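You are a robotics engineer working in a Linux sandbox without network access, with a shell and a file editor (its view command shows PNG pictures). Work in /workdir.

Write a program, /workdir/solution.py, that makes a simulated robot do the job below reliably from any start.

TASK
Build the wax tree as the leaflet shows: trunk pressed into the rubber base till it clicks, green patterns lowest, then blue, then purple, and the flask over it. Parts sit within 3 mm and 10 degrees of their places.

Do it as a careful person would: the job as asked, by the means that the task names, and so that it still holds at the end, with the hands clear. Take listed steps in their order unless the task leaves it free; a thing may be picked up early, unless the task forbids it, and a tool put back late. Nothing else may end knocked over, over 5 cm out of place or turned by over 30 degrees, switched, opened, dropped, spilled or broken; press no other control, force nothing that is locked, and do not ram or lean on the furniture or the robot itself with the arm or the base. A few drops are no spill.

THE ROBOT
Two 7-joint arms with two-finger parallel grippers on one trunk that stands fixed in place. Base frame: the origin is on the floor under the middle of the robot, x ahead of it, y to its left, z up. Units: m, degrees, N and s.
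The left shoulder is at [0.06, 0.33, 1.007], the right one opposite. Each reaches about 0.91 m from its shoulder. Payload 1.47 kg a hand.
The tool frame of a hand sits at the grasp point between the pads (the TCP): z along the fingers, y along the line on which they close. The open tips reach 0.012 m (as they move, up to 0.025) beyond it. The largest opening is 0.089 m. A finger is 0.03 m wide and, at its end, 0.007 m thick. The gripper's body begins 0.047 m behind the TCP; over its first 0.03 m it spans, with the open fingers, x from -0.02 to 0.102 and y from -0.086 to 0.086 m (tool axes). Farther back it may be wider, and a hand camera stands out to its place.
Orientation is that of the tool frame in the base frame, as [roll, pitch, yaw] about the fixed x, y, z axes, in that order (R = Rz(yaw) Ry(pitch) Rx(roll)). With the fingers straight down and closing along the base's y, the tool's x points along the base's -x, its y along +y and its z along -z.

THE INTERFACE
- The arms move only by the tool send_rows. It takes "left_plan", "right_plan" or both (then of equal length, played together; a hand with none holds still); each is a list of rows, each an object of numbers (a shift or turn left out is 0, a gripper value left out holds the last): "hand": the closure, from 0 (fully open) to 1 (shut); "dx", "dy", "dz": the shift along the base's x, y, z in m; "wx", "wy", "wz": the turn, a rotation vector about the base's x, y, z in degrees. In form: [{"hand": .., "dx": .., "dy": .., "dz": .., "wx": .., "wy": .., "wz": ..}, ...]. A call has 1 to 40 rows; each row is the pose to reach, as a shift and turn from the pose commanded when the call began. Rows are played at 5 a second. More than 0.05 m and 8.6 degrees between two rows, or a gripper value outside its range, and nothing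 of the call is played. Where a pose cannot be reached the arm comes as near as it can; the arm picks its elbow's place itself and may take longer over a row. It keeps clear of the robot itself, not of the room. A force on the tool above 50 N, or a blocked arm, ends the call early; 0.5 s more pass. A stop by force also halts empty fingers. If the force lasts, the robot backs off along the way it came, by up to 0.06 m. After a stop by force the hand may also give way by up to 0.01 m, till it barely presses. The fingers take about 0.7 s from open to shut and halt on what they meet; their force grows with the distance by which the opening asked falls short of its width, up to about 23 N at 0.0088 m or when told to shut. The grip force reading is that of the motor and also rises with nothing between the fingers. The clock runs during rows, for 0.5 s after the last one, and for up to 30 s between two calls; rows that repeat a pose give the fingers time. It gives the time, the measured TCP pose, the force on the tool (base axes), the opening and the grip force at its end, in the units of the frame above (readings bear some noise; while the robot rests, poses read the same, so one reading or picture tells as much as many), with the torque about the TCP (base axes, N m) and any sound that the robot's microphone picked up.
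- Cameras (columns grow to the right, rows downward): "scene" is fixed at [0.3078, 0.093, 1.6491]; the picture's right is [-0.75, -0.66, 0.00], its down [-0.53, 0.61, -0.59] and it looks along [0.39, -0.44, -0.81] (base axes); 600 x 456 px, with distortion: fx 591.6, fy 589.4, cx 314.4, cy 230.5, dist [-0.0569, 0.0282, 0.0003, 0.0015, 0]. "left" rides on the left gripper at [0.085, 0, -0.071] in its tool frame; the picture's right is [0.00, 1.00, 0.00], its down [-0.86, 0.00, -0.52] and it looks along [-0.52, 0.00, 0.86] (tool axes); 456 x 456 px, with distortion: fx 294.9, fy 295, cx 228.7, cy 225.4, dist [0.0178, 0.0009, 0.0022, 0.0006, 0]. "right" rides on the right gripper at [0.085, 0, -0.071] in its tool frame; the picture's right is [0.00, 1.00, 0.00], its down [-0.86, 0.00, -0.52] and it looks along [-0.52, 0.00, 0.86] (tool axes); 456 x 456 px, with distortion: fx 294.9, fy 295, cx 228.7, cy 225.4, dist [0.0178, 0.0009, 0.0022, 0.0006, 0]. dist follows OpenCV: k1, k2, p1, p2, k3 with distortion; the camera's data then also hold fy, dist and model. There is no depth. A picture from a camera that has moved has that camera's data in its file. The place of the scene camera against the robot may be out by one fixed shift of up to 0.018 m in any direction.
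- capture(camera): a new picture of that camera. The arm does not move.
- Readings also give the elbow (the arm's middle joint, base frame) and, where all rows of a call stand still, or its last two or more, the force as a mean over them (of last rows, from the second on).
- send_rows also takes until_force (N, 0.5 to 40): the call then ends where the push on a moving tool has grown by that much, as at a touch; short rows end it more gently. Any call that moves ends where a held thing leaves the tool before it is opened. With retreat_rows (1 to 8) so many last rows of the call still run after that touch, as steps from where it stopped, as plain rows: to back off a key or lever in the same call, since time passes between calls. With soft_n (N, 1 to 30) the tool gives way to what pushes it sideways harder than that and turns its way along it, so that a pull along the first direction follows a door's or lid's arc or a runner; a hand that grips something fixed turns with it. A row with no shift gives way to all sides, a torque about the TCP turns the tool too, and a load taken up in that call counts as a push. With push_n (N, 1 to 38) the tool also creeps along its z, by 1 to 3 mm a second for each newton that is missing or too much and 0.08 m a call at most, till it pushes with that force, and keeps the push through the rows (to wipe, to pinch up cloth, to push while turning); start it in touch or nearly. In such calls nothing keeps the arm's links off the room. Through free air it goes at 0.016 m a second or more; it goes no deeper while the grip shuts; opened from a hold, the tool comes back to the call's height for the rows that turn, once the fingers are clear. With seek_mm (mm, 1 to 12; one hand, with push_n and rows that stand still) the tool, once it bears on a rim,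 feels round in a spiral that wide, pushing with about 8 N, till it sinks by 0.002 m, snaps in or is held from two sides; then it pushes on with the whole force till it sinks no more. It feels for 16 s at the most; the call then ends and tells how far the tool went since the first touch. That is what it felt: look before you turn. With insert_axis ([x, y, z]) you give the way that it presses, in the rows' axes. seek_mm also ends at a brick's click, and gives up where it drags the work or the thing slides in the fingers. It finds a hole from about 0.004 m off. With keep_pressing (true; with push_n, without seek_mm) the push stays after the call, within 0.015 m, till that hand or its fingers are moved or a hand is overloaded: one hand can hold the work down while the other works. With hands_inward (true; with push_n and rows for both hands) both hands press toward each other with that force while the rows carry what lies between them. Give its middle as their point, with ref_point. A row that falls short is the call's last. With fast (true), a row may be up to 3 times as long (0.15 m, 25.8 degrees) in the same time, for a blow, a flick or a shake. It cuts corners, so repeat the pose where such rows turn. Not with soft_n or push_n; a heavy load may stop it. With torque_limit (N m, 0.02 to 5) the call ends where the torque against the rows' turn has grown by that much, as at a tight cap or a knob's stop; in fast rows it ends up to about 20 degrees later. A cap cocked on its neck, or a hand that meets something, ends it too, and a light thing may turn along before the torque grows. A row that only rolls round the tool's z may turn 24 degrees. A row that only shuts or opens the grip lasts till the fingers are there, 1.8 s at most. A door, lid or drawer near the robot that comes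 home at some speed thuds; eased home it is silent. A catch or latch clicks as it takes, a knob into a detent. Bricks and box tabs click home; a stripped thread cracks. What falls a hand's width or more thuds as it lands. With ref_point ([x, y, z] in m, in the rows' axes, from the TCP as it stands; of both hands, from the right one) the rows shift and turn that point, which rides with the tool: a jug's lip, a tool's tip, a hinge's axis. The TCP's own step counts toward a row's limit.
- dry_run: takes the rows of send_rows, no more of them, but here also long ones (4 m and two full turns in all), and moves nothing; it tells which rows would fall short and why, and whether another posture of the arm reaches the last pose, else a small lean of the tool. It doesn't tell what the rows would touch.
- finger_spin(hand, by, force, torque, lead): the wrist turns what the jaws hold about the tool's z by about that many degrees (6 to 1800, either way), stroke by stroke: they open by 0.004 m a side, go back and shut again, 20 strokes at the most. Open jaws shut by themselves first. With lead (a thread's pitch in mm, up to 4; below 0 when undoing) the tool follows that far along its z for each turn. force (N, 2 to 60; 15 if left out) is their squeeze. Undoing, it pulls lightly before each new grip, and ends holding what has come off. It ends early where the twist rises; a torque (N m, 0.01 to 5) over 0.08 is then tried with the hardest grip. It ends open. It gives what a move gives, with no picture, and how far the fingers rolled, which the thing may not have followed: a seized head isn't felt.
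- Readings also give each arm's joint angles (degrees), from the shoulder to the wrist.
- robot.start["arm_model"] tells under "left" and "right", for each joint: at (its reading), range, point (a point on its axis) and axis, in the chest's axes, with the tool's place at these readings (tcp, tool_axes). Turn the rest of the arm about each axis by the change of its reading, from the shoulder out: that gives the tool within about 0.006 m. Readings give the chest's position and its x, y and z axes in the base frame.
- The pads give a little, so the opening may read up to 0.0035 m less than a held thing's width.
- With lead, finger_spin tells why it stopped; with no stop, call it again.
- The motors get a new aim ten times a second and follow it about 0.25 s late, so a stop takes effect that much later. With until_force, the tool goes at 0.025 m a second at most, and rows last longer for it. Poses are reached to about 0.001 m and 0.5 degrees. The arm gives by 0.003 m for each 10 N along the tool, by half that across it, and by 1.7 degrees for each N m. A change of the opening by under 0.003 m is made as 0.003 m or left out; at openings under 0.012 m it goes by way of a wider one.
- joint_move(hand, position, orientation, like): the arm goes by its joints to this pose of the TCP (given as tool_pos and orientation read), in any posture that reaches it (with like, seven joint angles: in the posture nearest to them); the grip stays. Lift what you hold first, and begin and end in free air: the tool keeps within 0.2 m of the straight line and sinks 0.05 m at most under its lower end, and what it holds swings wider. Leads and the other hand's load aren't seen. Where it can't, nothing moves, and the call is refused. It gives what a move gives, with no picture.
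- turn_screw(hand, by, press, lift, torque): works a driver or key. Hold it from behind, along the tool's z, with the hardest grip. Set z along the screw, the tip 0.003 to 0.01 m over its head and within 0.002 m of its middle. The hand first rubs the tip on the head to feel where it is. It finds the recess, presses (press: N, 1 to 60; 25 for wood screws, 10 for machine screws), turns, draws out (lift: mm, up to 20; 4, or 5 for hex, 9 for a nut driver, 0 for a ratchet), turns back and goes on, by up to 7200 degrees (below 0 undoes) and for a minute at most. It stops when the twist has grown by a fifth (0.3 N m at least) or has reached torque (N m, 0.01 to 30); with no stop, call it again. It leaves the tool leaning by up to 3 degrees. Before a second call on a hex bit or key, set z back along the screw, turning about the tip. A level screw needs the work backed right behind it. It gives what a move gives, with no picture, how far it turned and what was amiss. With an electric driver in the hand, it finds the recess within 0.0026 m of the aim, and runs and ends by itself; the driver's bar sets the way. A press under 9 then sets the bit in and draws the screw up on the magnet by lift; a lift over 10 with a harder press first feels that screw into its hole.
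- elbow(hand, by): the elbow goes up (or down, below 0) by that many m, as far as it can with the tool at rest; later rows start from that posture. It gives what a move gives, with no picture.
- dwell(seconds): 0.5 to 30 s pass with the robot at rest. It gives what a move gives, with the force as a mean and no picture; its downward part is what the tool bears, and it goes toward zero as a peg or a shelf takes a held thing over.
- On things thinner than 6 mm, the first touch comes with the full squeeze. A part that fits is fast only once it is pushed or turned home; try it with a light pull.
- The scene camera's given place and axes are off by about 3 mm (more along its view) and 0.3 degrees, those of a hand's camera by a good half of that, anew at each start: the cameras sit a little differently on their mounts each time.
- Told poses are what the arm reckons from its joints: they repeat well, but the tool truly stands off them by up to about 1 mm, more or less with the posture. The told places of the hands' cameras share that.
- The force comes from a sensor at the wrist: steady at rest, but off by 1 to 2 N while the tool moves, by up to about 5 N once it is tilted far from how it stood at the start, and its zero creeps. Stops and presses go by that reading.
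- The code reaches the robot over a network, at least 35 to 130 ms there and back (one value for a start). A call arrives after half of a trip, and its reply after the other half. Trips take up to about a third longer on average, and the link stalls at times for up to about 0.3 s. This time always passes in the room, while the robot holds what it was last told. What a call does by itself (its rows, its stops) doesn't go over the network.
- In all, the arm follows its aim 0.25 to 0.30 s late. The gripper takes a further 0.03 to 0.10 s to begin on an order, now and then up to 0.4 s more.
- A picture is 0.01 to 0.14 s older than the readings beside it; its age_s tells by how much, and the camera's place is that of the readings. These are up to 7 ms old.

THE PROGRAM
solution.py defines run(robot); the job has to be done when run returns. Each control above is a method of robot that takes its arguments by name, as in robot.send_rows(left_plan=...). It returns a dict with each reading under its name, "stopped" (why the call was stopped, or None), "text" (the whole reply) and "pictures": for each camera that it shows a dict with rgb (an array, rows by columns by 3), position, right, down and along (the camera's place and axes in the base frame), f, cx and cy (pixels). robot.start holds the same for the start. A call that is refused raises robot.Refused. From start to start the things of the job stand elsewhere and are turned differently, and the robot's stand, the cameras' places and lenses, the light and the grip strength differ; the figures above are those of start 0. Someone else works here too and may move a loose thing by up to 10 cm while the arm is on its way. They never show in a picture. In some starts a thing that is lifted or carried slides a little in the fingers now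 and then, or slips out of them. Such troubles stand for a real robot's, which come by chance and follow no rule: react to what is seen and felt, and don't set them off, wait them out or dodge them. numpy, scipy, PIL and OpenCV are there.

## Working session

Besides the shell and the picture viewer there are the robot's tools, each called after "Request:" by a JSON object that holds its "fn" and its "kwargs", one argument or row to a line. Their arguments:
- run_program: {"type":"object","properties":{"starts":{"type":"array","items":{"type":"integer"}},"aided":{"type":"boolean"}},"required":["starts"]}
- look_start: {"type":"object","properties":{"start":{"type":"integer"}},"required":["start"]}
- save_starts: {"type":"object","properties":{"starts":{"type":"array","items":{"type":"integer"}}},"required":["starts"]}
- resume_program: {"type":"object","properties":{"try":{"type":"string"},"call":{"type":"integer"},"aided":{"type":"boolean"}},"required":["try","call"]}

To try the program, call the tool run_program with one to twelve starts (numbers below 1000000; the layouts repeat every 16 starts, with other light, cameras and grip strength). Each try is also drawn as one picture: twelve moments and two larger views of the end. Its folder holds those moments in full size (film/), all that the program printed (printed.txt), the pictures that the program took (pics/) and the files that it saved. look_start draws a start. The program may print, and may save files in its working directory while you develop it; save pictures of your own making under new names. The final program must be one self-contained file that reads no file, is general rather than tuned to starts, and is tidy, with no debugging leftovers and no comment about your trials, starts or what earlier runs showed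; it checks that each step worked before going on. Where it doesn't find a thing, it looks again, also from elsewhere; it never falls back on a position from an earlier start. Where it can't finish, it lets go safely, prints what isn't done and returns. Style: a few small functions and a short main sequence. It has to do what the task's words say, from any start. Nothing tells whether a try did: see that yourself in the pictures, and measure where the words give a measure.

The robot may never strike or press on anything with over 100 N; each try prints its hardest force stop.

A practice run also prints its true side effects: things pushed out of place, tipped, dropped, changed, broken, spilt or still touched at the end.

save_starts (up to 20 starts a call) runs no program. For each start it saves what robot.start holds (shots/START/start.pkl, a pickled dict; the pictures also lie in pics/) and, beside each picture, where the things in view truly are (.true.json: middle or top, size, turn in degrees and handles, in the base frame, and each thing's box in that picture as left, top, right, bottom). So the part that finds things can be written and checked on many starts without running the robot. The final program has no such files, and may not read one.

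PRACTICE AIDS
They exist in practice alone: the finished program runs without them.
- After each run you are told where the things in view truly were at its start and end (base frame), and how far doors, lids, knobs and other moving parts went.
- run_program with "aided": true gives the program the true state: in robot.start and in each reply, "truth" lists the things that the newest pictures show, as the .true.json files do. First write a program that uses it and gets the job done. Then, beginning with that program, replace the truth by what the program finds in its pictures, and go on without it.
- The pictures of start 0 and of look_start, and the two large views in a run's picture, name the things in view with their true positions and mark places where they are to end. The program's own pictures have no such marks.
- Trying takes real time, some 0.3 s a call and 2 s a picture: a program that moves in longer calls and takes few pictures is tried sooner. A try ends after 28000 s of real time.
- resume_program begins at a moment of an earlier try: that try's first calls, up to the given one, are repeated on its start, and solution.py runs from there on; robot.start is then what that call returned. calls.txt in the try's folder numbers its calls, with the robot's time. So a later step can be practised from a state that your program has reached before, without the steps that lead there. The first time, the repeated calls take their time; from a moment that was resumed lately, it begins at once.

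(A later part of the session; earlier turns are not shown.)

Request:
{"fn": "run_program", "kwargs": {
  "starts": [0,2,3,5,6,8,9,10,11,12,13,14],
  "aided": true
}}

```text
start 0: the program ran to its end; ended at 745 s after 454 calls; force stops 0; side effects: none; picture: runs/011_start0/film.png
truly, at the start (base frame, m): rubber sprue base middle [0.668, -0.398, 0.752], turned -84.0 degrees; wax band pattern middle [0.593, -0.167, 0.763], turned -57.0 degrees; wax band pattern middle [0.616, -0.202, 0.763], turned -57.0 degrees; wax band pattern middle [0.639, -0.238, 0.763], turned -57.0 degrees; wax band pattern middle [0.661, -0.273, 0.763], turned -57.0 degrees; wax signet pattern middle [0.632, -0.142, 0.764], turned -57.0 degrees; wax signet pattern middle [0.655, -0.177, 0.764], turned -57.0 degrees; wax signet pattern middle [0.677, -0.213, 0.764], turned -57.0 degrees; wax signet pattern middle [0.7, -0.248, 0.764], turned -57.0 degrees; wax bezel pattern middle [0.671, -0.117, 0.766], turned -57.0 degrees; wax bezel pattern middle [0.694, -0.153, 0.766], turned -57.0 degrees; wax bezel pattern middle [0.716, -0.188, 0.766], turned -57.0 degrees; wax bezel pattern middle [0.739, -0.223, 0.766], turned -57.0 degrees; casting flask middle [0.838, -0.587, 0.805], turned -115.0 degrees; wax sprue trunk middle [0.643, -0.614, 0.801], turned -89.0 degrees; trunk holder middle [0.643, -0.614, 0.75], turned -89.0 degrees
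truly, at the end (base frame, m): rubber sprue base middle [0.671, -0.401, 0.752], turned -141.0 degrees; wax band pattern middle [0.692, -0.403, 0.791], turned 4.0 degrees; wax band pattern middle [0.668, -0.422, 0.791], turned -108.0 degrees; wax band pattern middle [0.673, -0.38, 0.791], turned 82.0 degrees; wax band pattern middle [0.649, -0.399, 0.791], turned -175.0 degrees; wax signet pattern middle [0.685, -0.418, 0.819], turned -36.0 degrees; wax signet pattern middle [0.688, -0.387, 0.819], turned 50.0 degrees; wax signet pattern middle [0.656, -0.384, 0.819], turned 140.0 degrees; wax signet pattern middle [0.654, -0.415, 0.819], turned -130.0 degrees; wax bezel pattern middle [0.694, -0.403, 0.847], turned -5.0 degrees; wax bezel pattern middle [0.648, -0.399, 0.846], turned -175.0 degrees; wax bezel pattern middle [0.673, -0.378, 0.846], turned 95.0 degrees; wax bezel pattern middle [0.714, -0.212, 0.76], turned -131.0 degrees; casting flask middle [0.838, -0.587, 0.805], turned -115.0 degrees; wax sprue trunk middle [0.671, -0.401, 0.806], turned -141.0 degrees; trunk holder middle [0.643, -0.614, 0.75], turned -89.0 degrees
c372 the purple pattern slipped
c436 the purple pattern has moved
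c453 the purple pattern has moved
c454 EXC Setback('no way')
c454 calls 454 pics 77 real s 772

start 2: the program ran to its end; ended at 692 s after 437 calls; force stops 0; side effects: none; picture: runs/011_start2/film.png
truly, at the start (base frame, m): rubber sprue base middle [0.708, -0.366, 0.752], turned -114.0 degrees; wax band pattern middle [0.587, -0.069, 0.763], turned -107.0 degrees; wax band pattern middle [0.575, -0.109, 0.763], turned -107.0 degrees; wax band pattern middle [0.563, -0.149, 0.763], turned -107.0 degrees; wax band pattern middle [0.55, -0.189, 0.763], turned -107.0 degrees; wax signet pattern middle [0.631, -0.083, 0.764], turned -107.0 degrees; wax signet pattern middle [0.619, -0.123, 0.764], turned -107.0 degrees; wax signet pattern middle [0.606, -0.163, 0.764], turned -107.0 degrees; wax signet pattern middle [0.594, -0.203, 0.764], turned -107.0 degrees; wax bezel pattern middle [0.675, -0.096, 0.766], turned -107.0 degrees; wax bezel pattern middle [0.663, -0.136, 0.766], turned -107.0 degrees; wax bezel pattern middle [0.65, -0.176, 0.766], turned -107.0 degrees; wax bezel pattern middle [0.638, -0.216, 0.766], turned -107.0 degrees; casting flask middle [0.794, -0.65, 0.805], turned -123.0 degrees; wax sprue trunk middle [0.576, -0.509, 0.801], turned -94.0 degrees; trunk holder middle [0.576, -0.509, 0.75], turned -94.0 degrees
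truly, at the end (base frame, m): rubber sprue base middle [0.714, -0.368, 0.752], turned -137.0 degrees; wax band pattern middle [0.713, -0.39, 0.791], turned -103.0 degrees; wax band pattern middle [0.736, -0.369, 0.791], turned 5.0 degrees; wax band pattern middle [0.693, -0.368, 0.791], turned 166.0 degrees; wax band pattern middle [0.715, -0.347, 0.791], turned 90.0 degrees; wax signet pattern middle [0.73, -0.353, 0.819], turned 54.0 degrees; wax signet pattern middle [0.698, -0.383, 0.819], turned -149.0 degrees; wax signet pattern middle [0.699, -0.352, 0.819], turned 144.0 degrees; wax signet pattern middle [0.729, -0.385, 0.819], turned -58.0 degrees; wax bezel pattern middle [0.713, -0.392, 0.847], turned -95.0 degrees; wax bezel pattern middle [0.715, -0.345, 0.846], turned 99.0 degrees; wax bezel pattern middle [0.691, -0.368, 0.846], turned -171.0 degrees; wax bezel pattern middle [0.737, -0.369, 0.847], turned -6.0 degrees; casting flask middle [0.715, -0.368, 0.813], turned -143.0 degrees; wax sprue trunk middle [0.714, -0.368, 0.806], turned -137.0 degrees; trunk holder middle [0.576, -0.509, 0.75], turned -94.0 degrees
c437 calls 437 pics 71 real s 732

start 3: the program ran to its end; ended at 760 s after 451 calls; force stops 0; side effects: none; picture: runs/011_start3/film.png
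truly, at the start (base frame, m): rubber sprue base middle [0.663, -0.378, 0.752], turned -82.0 degrees; wax band pattern middle [0.58, -0.114, 0.763], turned -87.0 degrees; wax band pattern middle [0.583, -0.155, 0.763], turned -87.0 degrees; wax band pattern middle [0.585, -0.197, 0.763], turned -87.0 degrees; wax band pattern middle [0.588, -0.239, 0.763], turned -87.0 degrees; wax signet pattern middle [0.626, -0.111, 0.764], turned -87.0 degrees; wax signet pattern middle [0.629, -0.153, 0.764], turned -87.0 degrees; wax signet pattern middle [0.631, -0.195, 0.764], turned -87.0 degrees; wax signet pattern middle [0.634, -0.236, 0.764], turned -87.0 degrees; wax bezel pattern middle [0.672, -0.108, 0.766], turned -87.0 degrees; wax bezel pattern middle [0.675, -0.15, 0.766], turned -87.0 degrees; wax bezel pattern middle [0.677, -0.192, 0.766], turned -87.0 degrees; wax bezel pattern middle [0.68, -0.234, 0.766], turned -87.0 degrees; casting flask middle [0.747, -0.59, 0.805], turned -62.0 degrees; wax sprue trunk middle [0.584, -0.513, 0.801], turned -65.0 degrees; trunk holder middle [0.584, -0.513, 0.75], turned -65.0 degrees
truly, at the end (base frame, m): rubber sprue base middle [0.679, -0.389, 0.752], turned 130.0 degrees; wax band pattern middle [0.678, -0.41, 0.791], turned -83.0 degrees; wax band pattern middle [0.701, -0.391, 0.791], turned -16.0 degrees; wax band pattern middle [0.68, -0.367, 0.791], turned 94.0 degrees; wax signet pattern middle [0.662, -0.403, 0.819], turned -128.0 degrees; wax signet pattern middle [0.664, -0.372, 0.819], turned 142.0 degrees; wax signet pattern middle [0.697, -0.375, 0.819], turned 29.0 degrees; wax signet pattern middle [0.694, -0.405, 0.819], turned -38.0 degrees; wax bezel pattern middle [0.702, -0.391, 0.846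], turned -16.0 degrees; wax bezel pattern middle [0.682, -0.366, 0.846], turned 74.0 degrees; wax bezel pattern middle [0.656, -0.386, 0.846], turned 164.0 degrees; wax bezel pattern middle [0.677, -0.412, 0.847], turned -96.0 degrees; casting flask middle [0.679, -0.388, 0.813], turned -87.0 degrees; wax sprue trunk middle [0.679, -0.389, 0.806], turned 130.0 degrees; trunk holder middle [0.584, -0.513, 0.75], turned -65.0 degrees; pattern block middle [0.629, -0.174, 0.748], turned -87.0 degrees
c451 calls 451 pics 73 real s 791

start 5: the program ran to its end; ended at 787 s after 450 calls; force stops 0; side effects: none; picture: runs/011_start5/film.png
truly, at the start (base frame, m): rubber sprue base middle [0.688, -0.417, 0.752], turned -83.0 degrees; wax band pattern middle [0.607, -0.126, 0.763], turned -56.0 degrees; wax band pattern middle [0.63, -0.161, 0.763], turned -56.0 degrees; wax band pattern middle [0.654, -0.196, 0.763], turned -56.0 degrees; wax band pattern middle [0.677, -0.231, 0.763], turned -56.0 degrees; wax signet pattern middle [0.646, -0.1, 0.764], turned -56.0 degrees; wax signet pattern middle [0.669, -0.135, 0.764], turned -56.0 degrees; wax signet pattern middle [0.692, -0.17, 0.764], turned -56.0 degrees; wax signet pattern middle [0.715, -0.205, 0.764], turned -56.0 degrees; wax bezel pattern middle [0.684, -0.075, 0.766], turned -56.0 degrees; wax bezel pattern middle [0.707, -0.11, 0.766], turned -56.0 degrees; wax bezel pattern middle [0.73, -0.145, 0.766], turned -56.0 degrees; wax bezel pattern middle [0.754, -0.18, 0.766], turned -56.0 degrees; casting flask middle [0.731, -0.642, 0.805], turned -93.0 degrees; wax sprue trunk middle [0.557, -0.479, 0.801], turned -96.0 degrees; trunk holder middle [0.557, -0.479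, 0.75], turned -96.0 degrees
truly, at the end (base frame, m): rubber sprue base middle [0.693, -0.425, 0.752], turned 127.0 degrees; wax band pattern middle [0.691, -0.447, 0.791], turned -87.0 degrees; wax band pattern middle [0.672, -0.422, 0.791], turned 167.0 degrees; wax band pattern middle [0.714, -0.428, 0.791], turned -20.0 degrees; wax band pattern middle [0.696, -0.404, 0.791], turned 73.0 degrees; wax signet pattern middle [0.71, -0.412, 0.819], turned 48.0 degrees; wax signet pattern middle [0.706, -0.443, 0.819], turned -65.0 degrees; wax signet pattern middle [0.675, -0.438, 0.819], turned -150.0 degrees; wax signet pattern middle [0.68, -0.407, 0.819], turned 115.0 degrees; wax bezel pattern middle [0.67, -0.421, 0.846], turned 160.0 degrees; wax bezel pattern middle [0.689, -0.448, 0.846], turned -110.0 degrees; wax bezel pattern middle [0.696, -0.402, 0.846], turned 93.0 degrees; wax bezel pattern middle [0.716, -0.428, 0.846], turned 3.0 degrees; casting flask middle [0.693, -0.425, 0.813], turned -115.0 degrees; wax sprue trunk middle [0.693, -0.425, 0.806], turned 127.0 degrees; trunk holder middle [0.557, -0.479, 0.75], turned -96.0 degrees
c450 calls 450 pics 72 real s 820

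start 6: the program ran to its end; ended at 683 s after 426 calls; force stops 0; side effects: none; picture: runs/011_start6/film.png
truly, at the start (base frame, m): rubber sprue base middle [0.665, -0.365, 0.752], turned -122.0 degrees; wax band pattern middle [0.662, -0.084, 0.763], turned -98.0 degrees; wax band pattern middle [0.656, -0.126, 0.763], turned -98.0 degrees; wax band pattern middle [0.65, -0.167, 0.763], turned -98.0 degrees; wax band pattern middle [0.645, -0.209, 0.763], turned -98.0 degrees; wax signet pattern middle [0.708, -0.09, 0.764], turned -98.0 degrees; wax signet pattern middle [0.702, -0.132, 0.764], turned -98.0 degrees; wax signet pattern middle [0.696, -0.174, 0.764], turned -98.0 degrees; wax signet pattern middle [0.69, -0.215, 0.764], turned -98.0 degrees; wax bezel pattern middle [0.753, -0.097, 0.766], turned -98.0 degrees; wax bezel pattern middle [0.747, -0.138, 0.766], turned -98.0 degrees; wax bezel pattern middle [0.741, -0.18, 0.766], turned -98.0 degrees; wax bezel pattern middle [0.736, -0.222, 0.766], turned -98.0 degrees; casting flask middle [0.768, -0.66, 0.805], turned -127.0 degrees; wax sprue trunk middle [0.72, -0.514, 0.801], turned -59.0 degrees; scrap tray middle [0.695, 0.1, 0.754], turned -90.0 degrees
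truly, at the end (base frame, m): rubber sprue base middle [0.675, -0.371, 0.752], turned -139.0 degrees; wax band pattern middle [0.673, -0.392, 0.791], turned -101.0 degrees; wax band pattern middle [0.653, -0.37, 0.791], turned 173.0 degrees; wax band pattern middle [0.676, -0.35, 0.791], turned 75.0 degrees; wax signet pattern middle [0.658, -0.386, 0.819], turned -129.0 degrees; wax signet pattern middle [0.659, -0.355, 0.819], turned 143.0 degrees; wax signet pattern middle [0.691, -0.356, 0.819], turned 35.0 degrees; wax signet pattern middle [0.689, -0.387, 0.819], turned -42.0 degrees; wax bezel pattern middle [0.673, -0.394, 0.847], turned 87.0 degrees; wax bezel pattern middle [0.675, -0.348, 0.846], turned 98.0 degrees; wax bezel pattern middle [0.697, -0.373, 0.847], turned 6.0 degrees; wax bezel pattern middle [0.651, -0.37, 0.846], turned -172.0 degrees; casting flask middle [0.675, -0.371, 0.813], turned -146.0 degrees; wax sprue trunk middle [0.675, -0.371, 0.806], turned -48.0 degrees; trunk holder middle [0.72, -0.514, 0.75], turned -59.0 degrees; pattern block middle [0.698, -0.153, 0.748], turned -98.0 degrees
c426 calls 426 pics 66 real s 705

start 8: the program ran to its end; ended at 751 s after 453 calls; force stops 0; side effects: none; picture: runs/011_start8/film.png
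truly, at the start (base frame, m): rubber sprue base middle [0.727, -0.411, 0.752], turned -94.0 degrees; wax band pattern middle [0.657, -0.123, 0.763], turned -112.0 degrees; wax band pattern middle [0.641, -0.162, 0.763], turned -112.0 degrees; wax band pattern middle [0.625, -0.2, 0.763], turned -112.0 degrees; wax band pattern middle [0.61, -0.239, 0.763], turned -112.0 degrees; wax signet pattern middle [0.699, -0.14, 0.764], turned -112.0 degrees; wax signet pattern middle [0.684, -0.179, 0.764], turned -112.0 degrees; wax signet pattern middle [0.668, -0.218, 0.764], turned -112.0 degrees; wax signet pattern middle [0.652, -0.257, 0.764], turned -112.0 degrees; wax bezel pattern middle [0.742, -0.157, 0.766], turned -112.0 degrees; wax bezel pattern middle [0.726, -0.196, 0.766], turned -112.0 degrees; wax bezel pattern middle [0.711, -0.235, 0.766], turned -112.0 degrees; wax bezel pattern middle [0.695, -0.274, 0.766], turned -112.0 degrees; casting flask middle [0.737, -0.624, 0.805], turned -70.0 degrees; wax sprue trunk middle [0.599, -0.467, 0.801], turned -77.0 degrees; trunk holder middle [0.599, -0.467, 0.75], turned -77.0 degrees
truly, at the end (base frame, m): rubber sprue base middle [0.71, -0.416, 0.752], turned 127.0 degrees; wax band pattern middle [0.707, -0.437, 0.791], turned -110.0 degrees; wax band pattern middle [0.689, -0.413, 0.791], turned 160.0 degrees; wax band pattern middle [0.712, -0.395, 0.791], turned 93.0 degrees; wax band pattern middle [0.731, -0.418, 0.791], turned 3.0 degrees; wax signet pattern middle [0.693, -0.43, 0.819], turned -132.0 degrees; wax signet pattern middle [0.728, -0.403, 0.819], turned 26.0 degrees; wax signet pattern middle [0.697, -0.398, 0.819], turned 116.0 degrees; wax signet pattern middle [0.724, -0.434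, 0.819], turned -42.0 degrees; wax bezel pattern middle [0.733, -0.419, 0.846], turned 3.0 degrees; wax bezel pattern middle [0.687, -0.412, 0.846], turned 161.0 degrees; wax bezel pattern middle [0.713, -0.393, 0.846], turned 93.0 degrees; wax bezel pattern middle [0.706, -0.439, 0.846], turned -109.0 degrees; casting flask middle [0.711, -0.416, 0.813], turned -98.0 degrees; wax sprue trunk middle [0.71, -0.416, 0.806], turned 127.0 degrees; trunk holder middle [0.599, -0.467, 0.75], turned -77.0 degrees
c453 calls 453 pics 74 real s 790

start 9: the program ran to its end; ended at 709 s after 438 calls; force stops 0; side effects: none; picture: runs/011_start9/film.png
truly, at the start (base frame, m): rubber sprue base middle [0.667, -0.411, 0.752], turned -91.0 degrees; wax band pattern middle [0.665, -0.058, 0.763], turned -98.0 degrees; wax band pattern middle [0.659, -0.1, 0.763], turned -98.0 degrees; wax band pattern middle [0.653, -0.142, 0.763], turned -98.0 degrees; wax band pattern middle [0.646, -0.183, 0.763], turned -98.0 degrees; wax signet pattern middle [0.71, -0.065, 0.764], turned -98.0 degrees; wax signet pattern middle [0.704, -0.107, 0.764], turned -98.0 degrees; wax signet pattern middle [0.698, -0.148, 0.764], turned -98.0 degrees; wax signet pattern middle [0.692, -0.19, 0.764], turned -98.0 degrees; wax bezel pattern middle [0.756, -0.072, 0.766], turned -98.0 degrees; wax bezel pattern middle [0.75, -0.114, 0.766], turned -98.0 degrees; wax bezel pattern middle [0.743, -0.155, 0.766], turned -98.0 degrees; wax bezel pattern middle [0.737, -0.197, 0.766], turned -98.0 degrees; casting flask middle [0.733, -0.682, 0.805], turned -92.0 degrees; wax sprue trunk middle [0.653, -0.563, 0.801], turned -82.0 degrees; scrap tray middle [0.695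, 0.1, 0.754], turned -90.0 degrees
truly, at the end (base frame, m): rubber sprue base middle [0.676, -0.418, 0.752], turned 127.0 degrees; wax band pattern middle [0.673, -0.44, 0.791], turned -110.0 degrees; wax band pattern middle [0.655, -0.416, 0.791], turned 173.0 degrees; wax band pattern middle [0.698, -0.422, 0.791], turned -20.0 degrees; wax band pattern middle [0.679, -0.397, 0.791], turned 93.0 degrees; wax signet pattern middle [0.69, -0.436, 0.819], turned -42.0 degrees; wax signet pattern middle [0.659, -0.432, 0.819], turned 168.0 degrees; wax signet pattern middle [0.694, -0.405, 0.819], turned 28.0 degrees; wax signet pattern middle [0.663, -0.401, 0.819], turned 138.0 degrees; wax bezel pattern middle [0.673, -0.441, 0.847], turned 81.0 degrees; wax bezel pattern middle [0.653, -0.415, 0.846], turned 3.0 degrees; wax bezel pattern middle [0.699, -0.421, 0.846], turned 3.0 degrees; wax bezel pattern middle [0.679, -0.395, 0.846], turned 93.0 degrees; casting flask middle [0.677, -0.418, 0.813], turned -113.0 degrees; wax sprue trunk middle [0.676, -0.418, 0.806], turned 127.0 degrees; trunk holder middle [0.653, -0.563, 0.75], turned -82.0 degrees
c438 calls 438 pics 67 real s 739

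start 10: the program ran to its end; ended at 502 s after 304 calls; force stops 0; side effects: none; picture: runs/011_start10/film.png
truly, at the start (base frame, m): rubber sprue base middle [0.682, -0.415, 0.752], turned -83.0 degrees; wax band pattern middle [0.649, -0.112, 0.763], turned -106.0 degrees; wax band pattern middle [0.638, -0.152, 0.763], turned -106.0 degrees; wax band pattern middle [0.627, -0.193, 0.763], turned -106.0 degrees; wax band pattern middle [0.615, -0.233, 0.763], turned -106.0 degrees; wax signet pattern middle [0.694, -0.125, 0.764], turned -106.0 degrees; wax signet pattern middle [0.682, -0.165, 0.764], turned -106.0 degrees; wax signet pattern middle [0.671, -0.205, 0.764], turned -106.0 degrees; wax signet pattern middle [0.659, -0.246, 0.764], turned -106.0 degrees; wax bezel pattern middle [0.738, -0.137, 0.766], turned -106.0 degrees; wax bezel pattern middle [0.726, -0.178, 0.766], turned -106.0 degrees; wax bezel pattern middle [0.715, -0.218, 0.766], turned -106.0 degrees; wax bezel pattern middle [0.704, -0.258, 0.766], turned -106.0 degrees; casting flask middle [0.778, -0.649, 0.805], turned -58.0 degrees; wax sprue trunk middle [0.594, -0.593, 0.801], turned -65.0 degrees; scrap tray middle [0.695, 0.1, 0.754], turned -90.0 degrees
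truly, at the end (base frame, m): rubber sprue base middle [0.692, -0.418, 0.752], turned 15.0 degrees; wax band pattern middle [0.673, -0.407, 0.791], turned 160.0 degrees; wax band pattern middle [0.702, -0.399, 0.791], turned 71.0 degrees; wax band pattern middle [0.71, -0.429, 0.791], turned -42.0 degrees; wax band pattern middle [0.68, -0.436, 0.791], turned -132.0 degrees; wax signet pattern middle [0.698, -0.439, 0.819], turned -67.0 degrees; wax signet pattern middle [0.67, -0.423, 0.819], turned -177.0 degrees; wax signet pattern middle [0.713, -0.412, 0.819], turned 20.0 degrees; wax signet pattern middle [0.667, -0.224, 0.774], turned 82.0 degrees; wax bezel pattern middle [0.738, -0.137, 0.766], turned -106.0 degrees; wax bezel pattern middle [0.726, -0.178, 0.766], turned -106.0 degrees; wax bezel pattern middle [0.715, -0.218, 0.766], turned -106.0 degrees; wax bezel pattern middle [0.704, -0.259, 0.766], turned -106.0 degrees; casting flask middle [0.778, -0.649, 0.805], turned -58.0 degrees; wax sprue trunk middle [0.692, -0.418, 0.806], turned 15.0 degrees; pattern block middle [0.676, -0.185, 0.748], turned -106.0 degrees
c184 the blue pattern slipped
c292 the blue pattern has moved
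c303 the blue pattern has moved
c304 EXC Setback('no way')
c304 calls 304 pics 49 real s 506

start 11: the program ran to its end; ended at 743 s after 447 calls; force stops 0; side effects: none; picture: runs/011_start11/film.png
truly, at the start (base frame, m): rubber sprue base middle [0.704, -0.399, 0.752], turned -58.0 degrees; wax band pattern middle [0.652, -0.033, 0.763], turned -108.0 degrees; wax band pattern middle [0.639, -0.073, 0.763], turned -108.0 degrees; wax band pattern middle [0.626, -0.113, 0.763], turned -108.0 degrees; wax band pattern middle [0.613, -0.153, 0.763], turned -108.0 degrees; wax signet pattern middle [0.696, -0.047, 0.764], turned -108.0 degrees; wax signet pattern middle [0.683, -0.087, 0.764], turned -108.0 degrees; wax signet pattern middle [0.67, -0.127, 0.764], turned -108.0 degrees; wax signet pattern middle [0.657, -0.167, 0.764], turned -108.0 degrees; wax bezel pattern middle [0.74, -0.061, 0.766], turned -108.0 degrees; wax bezel pattern middle [0.727, -0.101, 0.766], turned -108.0 degrees; wax bezel pattern middle [0.714, -0.141, 0.766], turned -108.0 degrees; wax bezel pattern middle [0.701, -0.181, 0.766], turned -108.0 degrees; casting flask middle [0.8, -0.592, 0.805], turned -73.0 degrees; wax sprue trunk middle [0.601, -0.573, 0.801], turned -112.0 degrees; scrap tray middle [0.695, 0.1, 0.754], turned -90.0 degrees
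truly, at the end (base frame, m): rubber sprue base middle [0.71, -0.407, 0.752], turned 129.0 degrees; wax band pattern middle [0.713, -0.385, 0.791], turned 72.0 degrees; wax band pattern middle [0.709, -0.428, 0.791], turned -85.0 degrees; wax band pattern middle [0.732, -0.409, 0.791], turned -13.0 degrees; wax band pattern middle [0.689, -0.405, 0.791], turned 168.0 degrees; wax signet pattern middle [0.696, -0.39, 0.819], turned 140.0 degrees; wax signet pattern middle [0.727, -0.392, 0.819], turned 50.0 degrees; wax signet pattern middle [0.693, -0.421, 0.819], turned -130.0 degrees; wax signet pattern middle [0.725, -0.424, 0.819], turned -40.0 degrees; wax bezel pattern middle [0.708, -0.43, 0.847], turned 86.0 degrees; wax bezel pattern middle [0.712, -0.383, 0.846], turned 95.0 degrees; wax bezel pattern middle [0.687, -0.405, 0.846], turned -175.0 degrees; wax bezel pattern middle [0.733, -0.41, 0.846], turned -17.0 degrees; casting flask middle [0.711, -0.407, 0.813], turned -102.0 degrees; wax sprue trunk middle [0.71, -0.407, 0.806], turned 39.0 degrees; trunk holder middle [0.601, -0.573, 0.75], turned -112.0 degrees
c447 calls 447 pics 71 real s 785

start 12: the program ran to its end; ended at 705 s after 432 calls; force stops 0; side effects: none; picture: runs/011_start12/film.png
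truly, at the start (base frame, m): rubber sprue base middle [0.667, -0.41, 0.752], turned -93.0 degrees; wax band pattern middle [0.556, -0.138, 0.763], turned -79.0 degrees; wax band pattern middle [0.564, -0.179, 0.763], turned -79.0 degrees; wax band pattern middle [0.572, -0.221, 0.763], turned -79.0 degrees; wax band pattern middle [0.58, -0.262, 0.763], turned -79.0 degrees; wax signet pattern middle [0.601, -0.13, 0.764], turned -79.0 degrees; wax signet pattern middle [0.609, -0.171, 0.764], turned -79.0 degrees; wax signet pattern middle [0.617, -0.212, 0.764], turned -79.0 degrees; wax signet pattern middle [0.625, -0.253, 0.764], turned -79.0 degrees; wax bezel pattern middle [0.646, -0.121, 0.766], turned -79.0 degrees; wax bezel pattern middle [0.654, -0.162, 0.766], turned -79.0 degrees; wax bezel pattern middle [0.662, -0.203, 0.766], turned -79.0 degrees; wax bezel pattern middle [0.67, -0.245, 0.766], turned -79.0 degrees; casting flask middle [0.839, -0.642, 0.805], turned -62.0 degrees; wax sprue trunk middle [0.665, -0.57, 0.801], turned -128.0 degrees; pattern block middle [0.613, -0.191, 0.748], turned -79.0 degrees
truly, at the end (base frame, m): rubber sprue base middle [0.675, -0.418, 0.752], turned 128.0 degrees; wax band pattern middle [0.673, -0.439, 0.791], turned -86.0 degrees; wax band pattern middle [0.677, -0.396, 0.791], turned 94.0 degrees; wax band pattern middle [0.696, -0.419, 0.791], turned 5.0 degrees; wax band pattern middle [0.653, -0.415, 0.791], turned 162.0 degrees; wax signet pattern middle [0.661, -0.4, 0.819], turned 117.0 degrees; wax signet pattern middle [0.692, -0.403, 0.819], turned 49.0 degrees; wax signet pattern middle [0.689, -0.435, 0.819], turned -41.0 degrees; wax signet pattern middle [0.657, -0.432, 0.819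], turned -131.0 degrees; wax bezel pattern middle [0.652, -0.415, 0.846], turned -176.0 degrees; wax bezel pattern middle [0.678, -0.395, 0.846], turned 72.0 degrees; wax bezel pattern middle [0.672, -0.441, 0.847], turned -98.0 degrees; wax bezel pattern middle [0.698, -0.421, 0.846], turned -18.0 degrees; casting flask middle [0.675, -0.418, 0.813], turned -88.0 degrees; wax sprue trunk middle [0.675, -0.418, 0.806], turned 128.0 degrees; trunk holder middle [0.665, -0.57, 0.75], turned -128.0 degrees
c432 calls 432 pics 69 real s 735

start 13: the program ran to its end; ended at 739 s after 444 calls; force stops 0; side effects: none; picture: runs/011_start13/film.png
truly, at the start (base frame, m): rubber sprue base middle [0.744, -0.357, 0.752], turned -85.0 degrees; wax band pattern middle [0.62, -0.103, 0.763], turned -84.0 degrees; wax band pattern middle [0.625, -0.144, 0.763], turned -84.0 degrees; wax band pattern middle [0.63, -0.186, 0.763], turned -84.0 degrees; wax band pattern middle [0.634, -0.228, 0.763], turned -84.0 degrees; wax signet pattern middle [0.666, -0.097, 0.764], turned -84.0 degrees; wax signet pattern middle [0.671, -0.139, 0.764], turned -84.0 degrees; wax signet pattern middle [0.675, -0.181, 0.764], turned -84.0 degrees; wax signet pattern middle [0.68, -0.223, 0.764], turned -84.0 degrees; wax bezel pattern middle [0.712, -0.092, 0.766], turned -84.0 degrees; wax bezel pattern middle [0.716, -0.134, 0.766], turned -84.0 degrees; wax bezel pattern middle [0.721, -0.176, 0.766], turned -84.0 degrees; wax bezel pattern middle [0.726, -0.218, 0.766], turned -84.0 degrees; casting flask middle [0.844, -0.521, 0.805], turned -81.0 degrees; wax sprue trunk middle [0.581, -0.479, 0.801], turned -129.0 degrees; trunk holder middle [0.581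, -0.479, 0.75], turned -129.0 degrees
truly, at the end (base frame, m): rubber sprue base middle [0.714, -0.364, 0.752], turned 133.0 degrees; wax band pattern middle [0.714, -0.386, 0.791], turned -81.0 degrees; wax band pattern middle [0.735, -0.365, 0.791], turned -14.0 degrees; wax band pattern middle [0.693, -0.363, 0.791], turned 166.0 degrees; wax band pattern middle [0.714, -0.343, 0.791], turned 99.0 degrees; wax signet pattern middle [0.73, -0.349, 0.819], turned 54.0 degrees; wax signet pattern middle [0.698, -0.38, 0.819], turned -126.0 degrees; wax signet pattern middle [0.699, -0.348, 0.819], turned 144.0 degrees; wax signet pattern middle [0.729, -0.381, 0.819], turned -36.0 degrees; wax bezel pattern middle [0.737, -0.365, 0.846], turned 9.0 degrees; wax bezel pattern middle [0.713, -0.388, 0.847], turned -94.0 degrees; wax bezel pattern middle [0.716, -0.341, 0.846], turned 76.0 degrees; wax bezel pattern middle [0.691, -0.363, 0.846], turned 166.0 degrees; casting flask middle [0.714, -0.364, 0.813], turned -111.0 degrees; wax sprue trunk middle [0.714, -0.364, 0.806], turned 132.0 degrees; trunk holder middle [0.581, -0.479, 0.75], turned -129.0 degrees
c444 calls 444 pics 70 real s 772

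start 14: the program ran to its end; ended at 686 s after 421 calls; force stops 0; side effects: none; picture: runs/011_start14/film.png
truly, at the start (base frame, m): rubber sprue base middle [0.668, -0.402, 0.752], turned -119.0 degrees; wax band pattern middle [0.68, -0.087, 0.763], turned -125.0 degrees; wax band pattern middle [0.656, -0.122, 0.763], turned -125.0 degrees; wax band pattern middle [0.632, -0.156, 0.763], turned -125.0 degrees; wax band pattern middle [0.608, -0.19, 0.763], turned -125.0 degrees; wax signet pattern middle [0.718, -0.114, 0.764], turned -125.0 degrees; wax signet pattern middle [0.694, -0.148, 0.764], turned -125.0 degrees; wax signet pattern middle [0.67, -0.183, 0.764], turned -125.0 degrees; wax signet pattern middle [0.645, -0.217, 0.764], turned -125.0 degrees; wax bezel pattern middle [0.755, -0.14, 0.766], turned -125.0 degrees; wax bezel pattern middle [0.731, -0.175, 0.766], turned -125.0 degrees; wax bezel pattern middle [0.707, -0.209, 0.766], turned -125.0 degrees; wax bezel pattern middle [0.683, -0.243, 0.766], turned -125.0 degrees; casting flask middle [0.802, -0.663, 0.805], turned -101.0 degrees; wax sprue trunk middle [0.602, -0.539, 0.801], turned -89.0 degrees; scrap tray middle [0.695, 0.1, 0.754], turned -90.0 degrees
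truly, at the end (base frame, m): rubber sprue base middle [0.679, -0.41, 0.752], turned -142.0 degrees; wax band pattern middle [0.677, -0.432, 0.791], turned -85.0 degrees; wax band pattern middle [0.7, -0.413, 0.791], turned -18.0 degrees; wax band pattern middle [0.657, -0.408, 0.791], turned 177.0 degrees; wax band pattern middle [0.681, -0.389, 0.791], turned 74.0 degrees; wax signet pattern middle [0.661, -0.424, 0.819], turned -131.0 degrees; wax signet pattern middle [0.664, -0.393, 0.819], turned 140.0 degrees; wax signet pattern middle [0.696, -0.396, 0.819], turned 48.0 degrees; wax signet pattern middle [0.692, -0.428, 0.819], turned -47.0 degrees; wax bezel pattern middle [0.655, -0.408, 0.846], turned 5.0 degrees; wax bezel pattern middle [0.675, -0.433, 0.847], turned -86.0 degrees; wax bezel pattern middle [0.702, -0.413, 0.847], turned -3.0 degrees; wax bezel pattern middle [0.681, -0.387, 0.847], turned 92.0 degrees; casting flask middle [0.679, -0.41, 0.813], turned -124.0 degrees; wax sprue trunk middle [0.679, -0.41, 0.806], turned -142.0 degrees; trunk holder middle [0.602, -0.539, 0.75], turned -89.0 degrees
c421 calls 421 pics 68 real s 712
```

```bash
cd /workdir/dev; ls; cat mk.sh; wc -l p1.py p2.py dbg.py; cat p1.py
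```

```text
c1.py
c10.py
c2.py
c3.py
c4.py
c5.py
c6.py
c7.py
c8.py
c9.py
cam.py
dbg.py
dv.py
fit_trunk.py
k1.py
kin.py
layouts.json
lib0.py
mk.sh
mont.py
p1.py
p2.py
show.py
t1.py
t2.py
t3.py
t4.py
t5.py
t6.py
t7.py
#!/bin/sh
# mk.sh [final|extra.py]
cd /workdir/dev
if [ "$1" = final ]; then cat p1.py p2.py > ../solution.py; else cat p1.py p2.py $1 dbg.py > ../solution.py; fi
python -c "import ast;ast.parse(open('/workdir/solution.py').read())"
  280 p1.py
  361 p2.py
   55 dbg.py
  696 total
"""Builds the wax tree with the right hand, guided by that hand's camera.

Poses are 4x4 matrices, lengths are in metres and angles in degrees. A part's own frame has its
origin at its lowest point and z along its axis. Poses are measured by fitting outlines to pictures.
"""
from collections import namedtuple
from itertools import product

import cv2
import numpy as np
from numpy.linalg import inv, norm
from scipy.spatial.transform import Rotation

MM, CELL = 0.001, 0.002
UP = np.array([0.0, 0.0, 1.0])


# ---------------------------------------------------------------- poses

def shift(x=0.0, y=0.0, z=0.0):
    pose = np.eye(4)
    pose[:3, 3] = x, y, z
    return pose


def turn(x=0.0, y=0.0, z=0.0):
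    pose = np.eye(4)
    pose[:3, :3] = Rotation.from_rotvec([x, y, z], degrees=True).as_matrix()
    return pose


def place(pose):
    return pose[:3, 3]


def turn_of(pose):
    return Rotation.from_matrix(pose[:3, :3]).as_rotvec(degrees=True)


def apply(pose, points):
    return np.asarray(points) @ pose[:3, :3].T + pose[:3, 3]


def bearing(vector):
    return np.degrees(np.arctan2(vector[1], vector[0]))


def wrap(angle, period=360, near=0):
    return (angle - near + period / 2) % period - period / 2 + near


def tilt(pose):
    return np.degrees(np.arccos(np.clip(pose[2, 2], -1, 1)))


def upright(pose):
    return shift(*place(pose)) @ turn(z=bearing(pose[:, 0]))


def tool_at(point, yaw, lean=0):
    """Fingers down with the camera on the side `yaw`, then leaned so that they point that way."""
    return shift(*point) @ turn(z=yaw) @ turn(y=-lean) @ turn(x=180)


# ---------------------------------------------------------------- the parts

# A model is a list of shapes: convex solids seen by their outline, and lines with their dark side to the left.
Shape = namedtuple("Shape", "tone solids lines", defaults=((), ()))


def lathe(*profile, sides=24):
    """The corners of a solid of revolution, from (radius, height) pairs in mm."""
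    a = np.arange(sides) * 2 * np.pi / sides
    return np.vstack([np.c_[r * np.cos(a), r * np.sin(a), np.full(sides, z)] for r, z in profile]) * MM


def box(*spans):
    return np.array(list(product(*spans))) * MM


def ring(radius):
    band = lathe((radius - 0.75, -3.9), (radius, -3.15), (radius, 3.15), (radius - 0.75, 3.9), sides=40)
    return apply(shift(z=RING_HEIGHT) @ turn(x=90), band)


def socket(tier, k):
    """The pose, in the trunk's frame, of the pattern that sits in socket k of a tier."""
    return turn(z=90 * k + 45 * (tier != 1)) @ shift(z=0.019 + 0.027 * tier) @ turn(y=45) @ shift(z=0.011)


def finger_lines():
    """The straight edges of the fully open fingers, in the tool frame."""
    ends = np.array([[(-14.4, 44.5, -22), (-14.4, 44.5, 5)], [(-10, 44.5, 10.8), (10, 44.5, 10.8)],
                     [(14.9, 47, 10.9), (14.9, 50.5, 10.9)], [(15.9, 51.5, 7), (15.9, 51.5, -1)]]) * MM
    mirrored = ends[:, ::-1] * [1, -1, 1]
    return [np.linspace(b, a, 16) for a, b in np.vstack([ends, mirrored])]


def finger_solids(opening):
    y = opening / 2 / MM
    z = 25 - 13 * (y / 44.5) ** 2
    pad = box((-16, 16), (y, y + 8), (z - 45, z))
    link = np.vstack([box((-12, 12), (y, y + 23), (z - 35,)), box((-16, 16), (y / 2, y + 60), (-60,))])
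    return [solid * [1, side, 1] for solid in (pad, box((-11, 11), (y, y + 13), (z - 45, z - 5)), link)
            for side in (1, -1)]


TIERS = ("green", "blue", "purple")
RING_HEIGHT, STEM_DEPTH, BOARD_FLOOR = 0.024, 0.010, 0.006
TRUNK_HEIGHT, PEG_DEPTH, PEG_FLOOR = 0.108, 0.013, 0.012
BASE_RADIUS, BASE_RIM, BASE_FLOOR = 0.058, 0.020, 0.006
FLASK_RADIUS, FLASK_HEIGHT = 0.050, 0.130

STEM = lathe((1.2, 0), (2, 0.8), (2, 14), sides=12)
BODIES = {"green": [ring(10.22)],
          "blue": [ring(10.38), box((-6.2, 6.2), (-5.05, 5.05), (33.1, 35.9))],
          "purple": [ring(10.36), lathe((3.6, 34), (5.05, 38.6), (4, 39.5))]}
PLANTED = {colour: [Shape(colour, body)] for colour, body in BODIES.items()}
PATTERN = {colour: [Shape(colour, body + [STEM])] for colour, body in BODIES.items()}
TUBES = [apply(socket(tier, k), lathe((4.2, -7), (4.2, 10))) for tier in range(3) for k in range(4)]
TRUNK = [Shape("red", [lathe((6, 13), (6, 105), (4.5, 108))] + TUBES)]
BASE = [Shape("black", [lathe((58, 0), (58, 20), sides=90)])]
HOLE = [Shape("black", lines=[apply(turn(z=90 * k), np.linspace((3.9, -3, 25), (3.9, 3, 25), 20) * MM)
                              for k in range(4)])]
TREE = TRUNK + [Shape("black", [BASE[0].solids[0] - UP * PEG_FLOOR])]
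FLASK_RIM = [Shape("steel", lines=[lathe((49, 130), sides=180)])]
FLASK = FLASK_RIM + [Shape("steel", lines=[lathe((49, 0), sides=90)[::-1]])]
FINGERS = [Shape("black", lines=finger_lines())]
HUES = {"red": (4, 19), "green": (142, 48), "blue": (222, 26), "purple": (286, 36)}
CONTRASTS = {"black": 2.0, "steel": 6.0}


# ---------------------------------------------------------------- seeing

def hull(pixels):
    """The corner indices of the outline of a convex solid, and the outward normals of its sides."""
    corners = cv2.convexHull(pixels.astype(np.float32), returnPoints=False)[:, 0]
    sides = pixels[np.roll(corners, -1)] - pixels[corners]
    return corners, sides[:, ::-1] * [1, -1] / (norm(sides, axis=1, keepdims=True) + 1e-9)


def covered(pixels, solid_pixels):
    corners, normals = hull(solid_pixels)
    return (pixels @ normals.T < (normals * solid_pixels[corners]).sum(1)).all(-1)


def sample(image, pixels):
    return cv2.remap(image, pixels.astype(np.float32), None, cv2.INTER_LINEAR, borderMode=cv2.BORDER_REPLICATE)


def camera_pose(picture):
    pose = shift(*picture["position"])
    pose[:3, :3] = Rotation.from_matrix(np.c_[picture["right"], picture["down"], picture["along"]]).as_matrix()
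    return pose


class View:
    """A picture, the pose of its camera, and the pose and opening of the hand that carries it."""

    def __init__(self, picture, camera, tool, opening):
        self.camera, self.tool = camera, tool
        self.focal = np.array([picture["f"], picture.get("fy", picture["f"])])
        self.centre = np.array([picture["cx"], picture["cy"]])
        self.lens = picture.get("dist", np.zeros(5))
        self.rgb = cv2.GaussianBlur(np.asarray(picture["rgb"], np.float32), (0, 0), 0.5)
        self.tones = {}
        self.clear = np.zeros(self.rgb.shape[:2], np.float32)
        self.clear[4:-16, 4:-4] = 1
        for solid in finger_solids(opening):
            pixels = self.project(apply(tool, solid))
            cv2.fillConvexPoly(self.clear, pixels[hull(pixels)[0]].round().astype(np.int32), 0)

    def project(self, points):
        q = (points - place(self.camera)) @ self.camera[:3, :3]
        depth = np.maximum(q[..., 2], 0.01)
        x, y = np.clip(q[..., 0] / depth, -3, 3), np.clip(q[..., 1] / depth, -3, 3)
        k1, k2, p1, p2, k3 = self.lens
        r = np.minimum(x * x + y * y, 2)
        scale = 1 + r * (k1 + r * (k2 + r * k3)) + 2 * (p1 * y + p2 * x)
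        return np.stack([x * scale + p2 * r, y * scale + p1 * r], -1) * self.focal + self.centre

    def tone(self, name):
        """An image that is about 1 higher on things of this tone than beside them."""
        if name not in self.tones:
            if name in HUES:
                hue, saturation, value = cv2.split(cv2.cvtColor(self.rgb, cv2.COLOR_RGB2HSV))
                middle, width = HUES[name]
                fit = np.minimum((width - abs(wrap(hue - middle))) / 5, (saturation * value - 5) / 8)
                self.tones[name] = np.clip(np.minimum(fit, (saturation - 0.15) / 0.12), 0, 1)
            else:
                self.tones[name] = -CONTRASTS[name] * np.log(self.rgb.mean(2) + 12)
        return self.tones[name]

    def spots(self, tone, height, inner, outer):
        """Places at this height where a tone fills the inner radius and not the outer one, the clearest first."""
        grid = np.dstack([*np.mgrid[0.40:1.0:CELL, -0.92:0.20:CELL]])
        grid = np.dstack([grid, np.full(grid.shape[:2], height)])
        pixels = self.project(grid)
        level = np.where(sample(self.clear, pixels) > 0.5, sample(self.tone(tone), pixels), np.nan)
        votes = 0
        for way in lathe((1 / CELL, 0), sides=32)[:, :2]:
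            within, beyond = (np.roll(level, (way * radius).round().astype(int), (0, 1)) for radius in (inner, outer))
            votes += np.nan_to_num(np.clip(within - beyond, 0, 1)) / 32
        votes = cv2.GaussianBlur(votes, (0, 0), 1)
        peaks = (votes == cv2.dilate(votes, np.ones((19, 19)))) & (votes > 0.3)
        return grid[peaks][np.argsort(-votes[peaks])][:8]

    def outline(self, shape, pose):
        """Points on the visible outline of a shape, in its own frame, and their outward normals in the picture."""
        points, normals = [], []
        solids = [self.project(apply(pose, solid)) for solid in shape.solids]
        for solid, pixels in zip(shape.solids, solids):
            corners, sides = hull(pixels)
            loop = np.append(corners, corners[0])
            way = np.r_[0, np.cumsum(norm(np.diff(pixels[loop], axis=0), axis=1))]
            stations = np.linspace(0, way[-1], min(int(way[-1] / 1.5), 200), endpoint=False)
            points.append(np.stack([np.interp(stations, way, axis) for axis in solid[loop].T], 1))
            normals.append(sides[np.searchsorted(way, stations, "right") - 1])
        for line in shape.lines:
            along = np.gradient(self.project(apply(pose, line)), axis=0)
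            points.append(line)
            normals.append(along[:, ::-1] * [-1, 1] / (norm(along, axis=1, keepdims=True) + 1e-9))
        points, normals = np.vstack(points), np.vstack(normals)
        if not len(points):
            return points, normals
        probes = self.project(apply(pose, points))[:, None] + normals[:, None] * np.array([[0.2], [3.0], [5.0]])
        free = sample(self.clear, probes).min(1) > 0.5
        for pixels in solids:
            free &= ~covered(probes[:, :2], pixels).any(1)
        return points[free], normals[free]

    def edges(self, shape, pose, reach):
        """Outline points, their normals, the edges found within `reach` pixels of them, and how sure those are."""
        points, normals = self.outline(shape, pose)
        pixels = self.project(apply(pose, points))
        if not len(points):
            return points, normals, pixels, np.zeros(0)
        steps = np.arange(-reach - 2, reach + 2.1, 0.5)
        lines = pixels[:, None] + normals[:, None] * steps[:, None]
        tone, rgb = sample(self.tone(shape.tone), lines), sample(self.rgb, lines)
        drop = np.clip(tone[:, :-8] - tone[:, 8:], 0, 1)
        slope = norm(rgb[:, 2:-6] - rgb[:, 6:-2], axis=2)
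        best = np.argmax(drop * np.sqrt(slope) / (1 + 0.5 * (steps[4:-4] / reach) ** 2), axis=1)
        pixels = pixels + normals * steps[best + 4, None]
        across = sample(self.rgb, pixels[:, None] + normals[:, None] * np.arange(-1.75, 2, 0.5)[:, None])
        contrast = across[:, 0] - across[:, -1]
        inside = ((across - across[:, -1:]) * contrast[:, None]).sum(2) / ((contrast ** 2).sum(1)[:, None] + 1)
        pixels = pixels + normals * (np.clip(inside, 0, 1).sum(1) / 2 - 2)[:, None]
        return points, normals, pixels, np.clip(2 * drop[np.arange(len(best)), best] - 0.5, 0, 1)


def fit(view, model, guess, slack, reaches=(10, 6, 3, 2), pivot=0.0):
    """Fits a model's pose to a picture; gives the pose and the share of the outline that lies on edges.

    slack is how far the guess may be off, along and about its own axes (mm, degrees), at the height `pivot`.
    """
    def posed(x):
        move = x * slack
        return guess @ shift(*(move[:3] * MM + UP * pivot)) @ turn(*move[3:]) @ shift(z=-pivot)

    def misses(x):
        return ((view.project(apply(posed(x), points)) - pixels) * normals).sum(1)

    x = np.zeros(6)
    for reach in reaches:
        found = [view.edges(shape, posed(x), reach) for shape in model]
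        points, normals, pixels, sure = map(np.concatenate, zip(*found))
        if sure.sum() < 8:
            return guess, 0.0
        miss, start = misses(x), x
        jacobian = np.stack([(misses(x + step) - miss) * 100 for step in np.eye(6) / 100], 1)
        for _ in range(4):
            weight = sure / (1 + ((miss + jacobian @ (x - start)) * 3 / reach) ** 2) * (3 / reach) ** 2
            lever = jacobian.T * weight
            x = np.linalg.solve(lever @ jacobian + np.eye(6), lever @ (jacobian @ start - miss))
    return posed(x), float(np.mean(sure * (abs(misses(x)) < 1)))


def best_fit(view, model, guesses, slack, **options):
    return max((fit(view, model, guess, slack, **options) for guess in guesses), key=lambda result: result[1])
```

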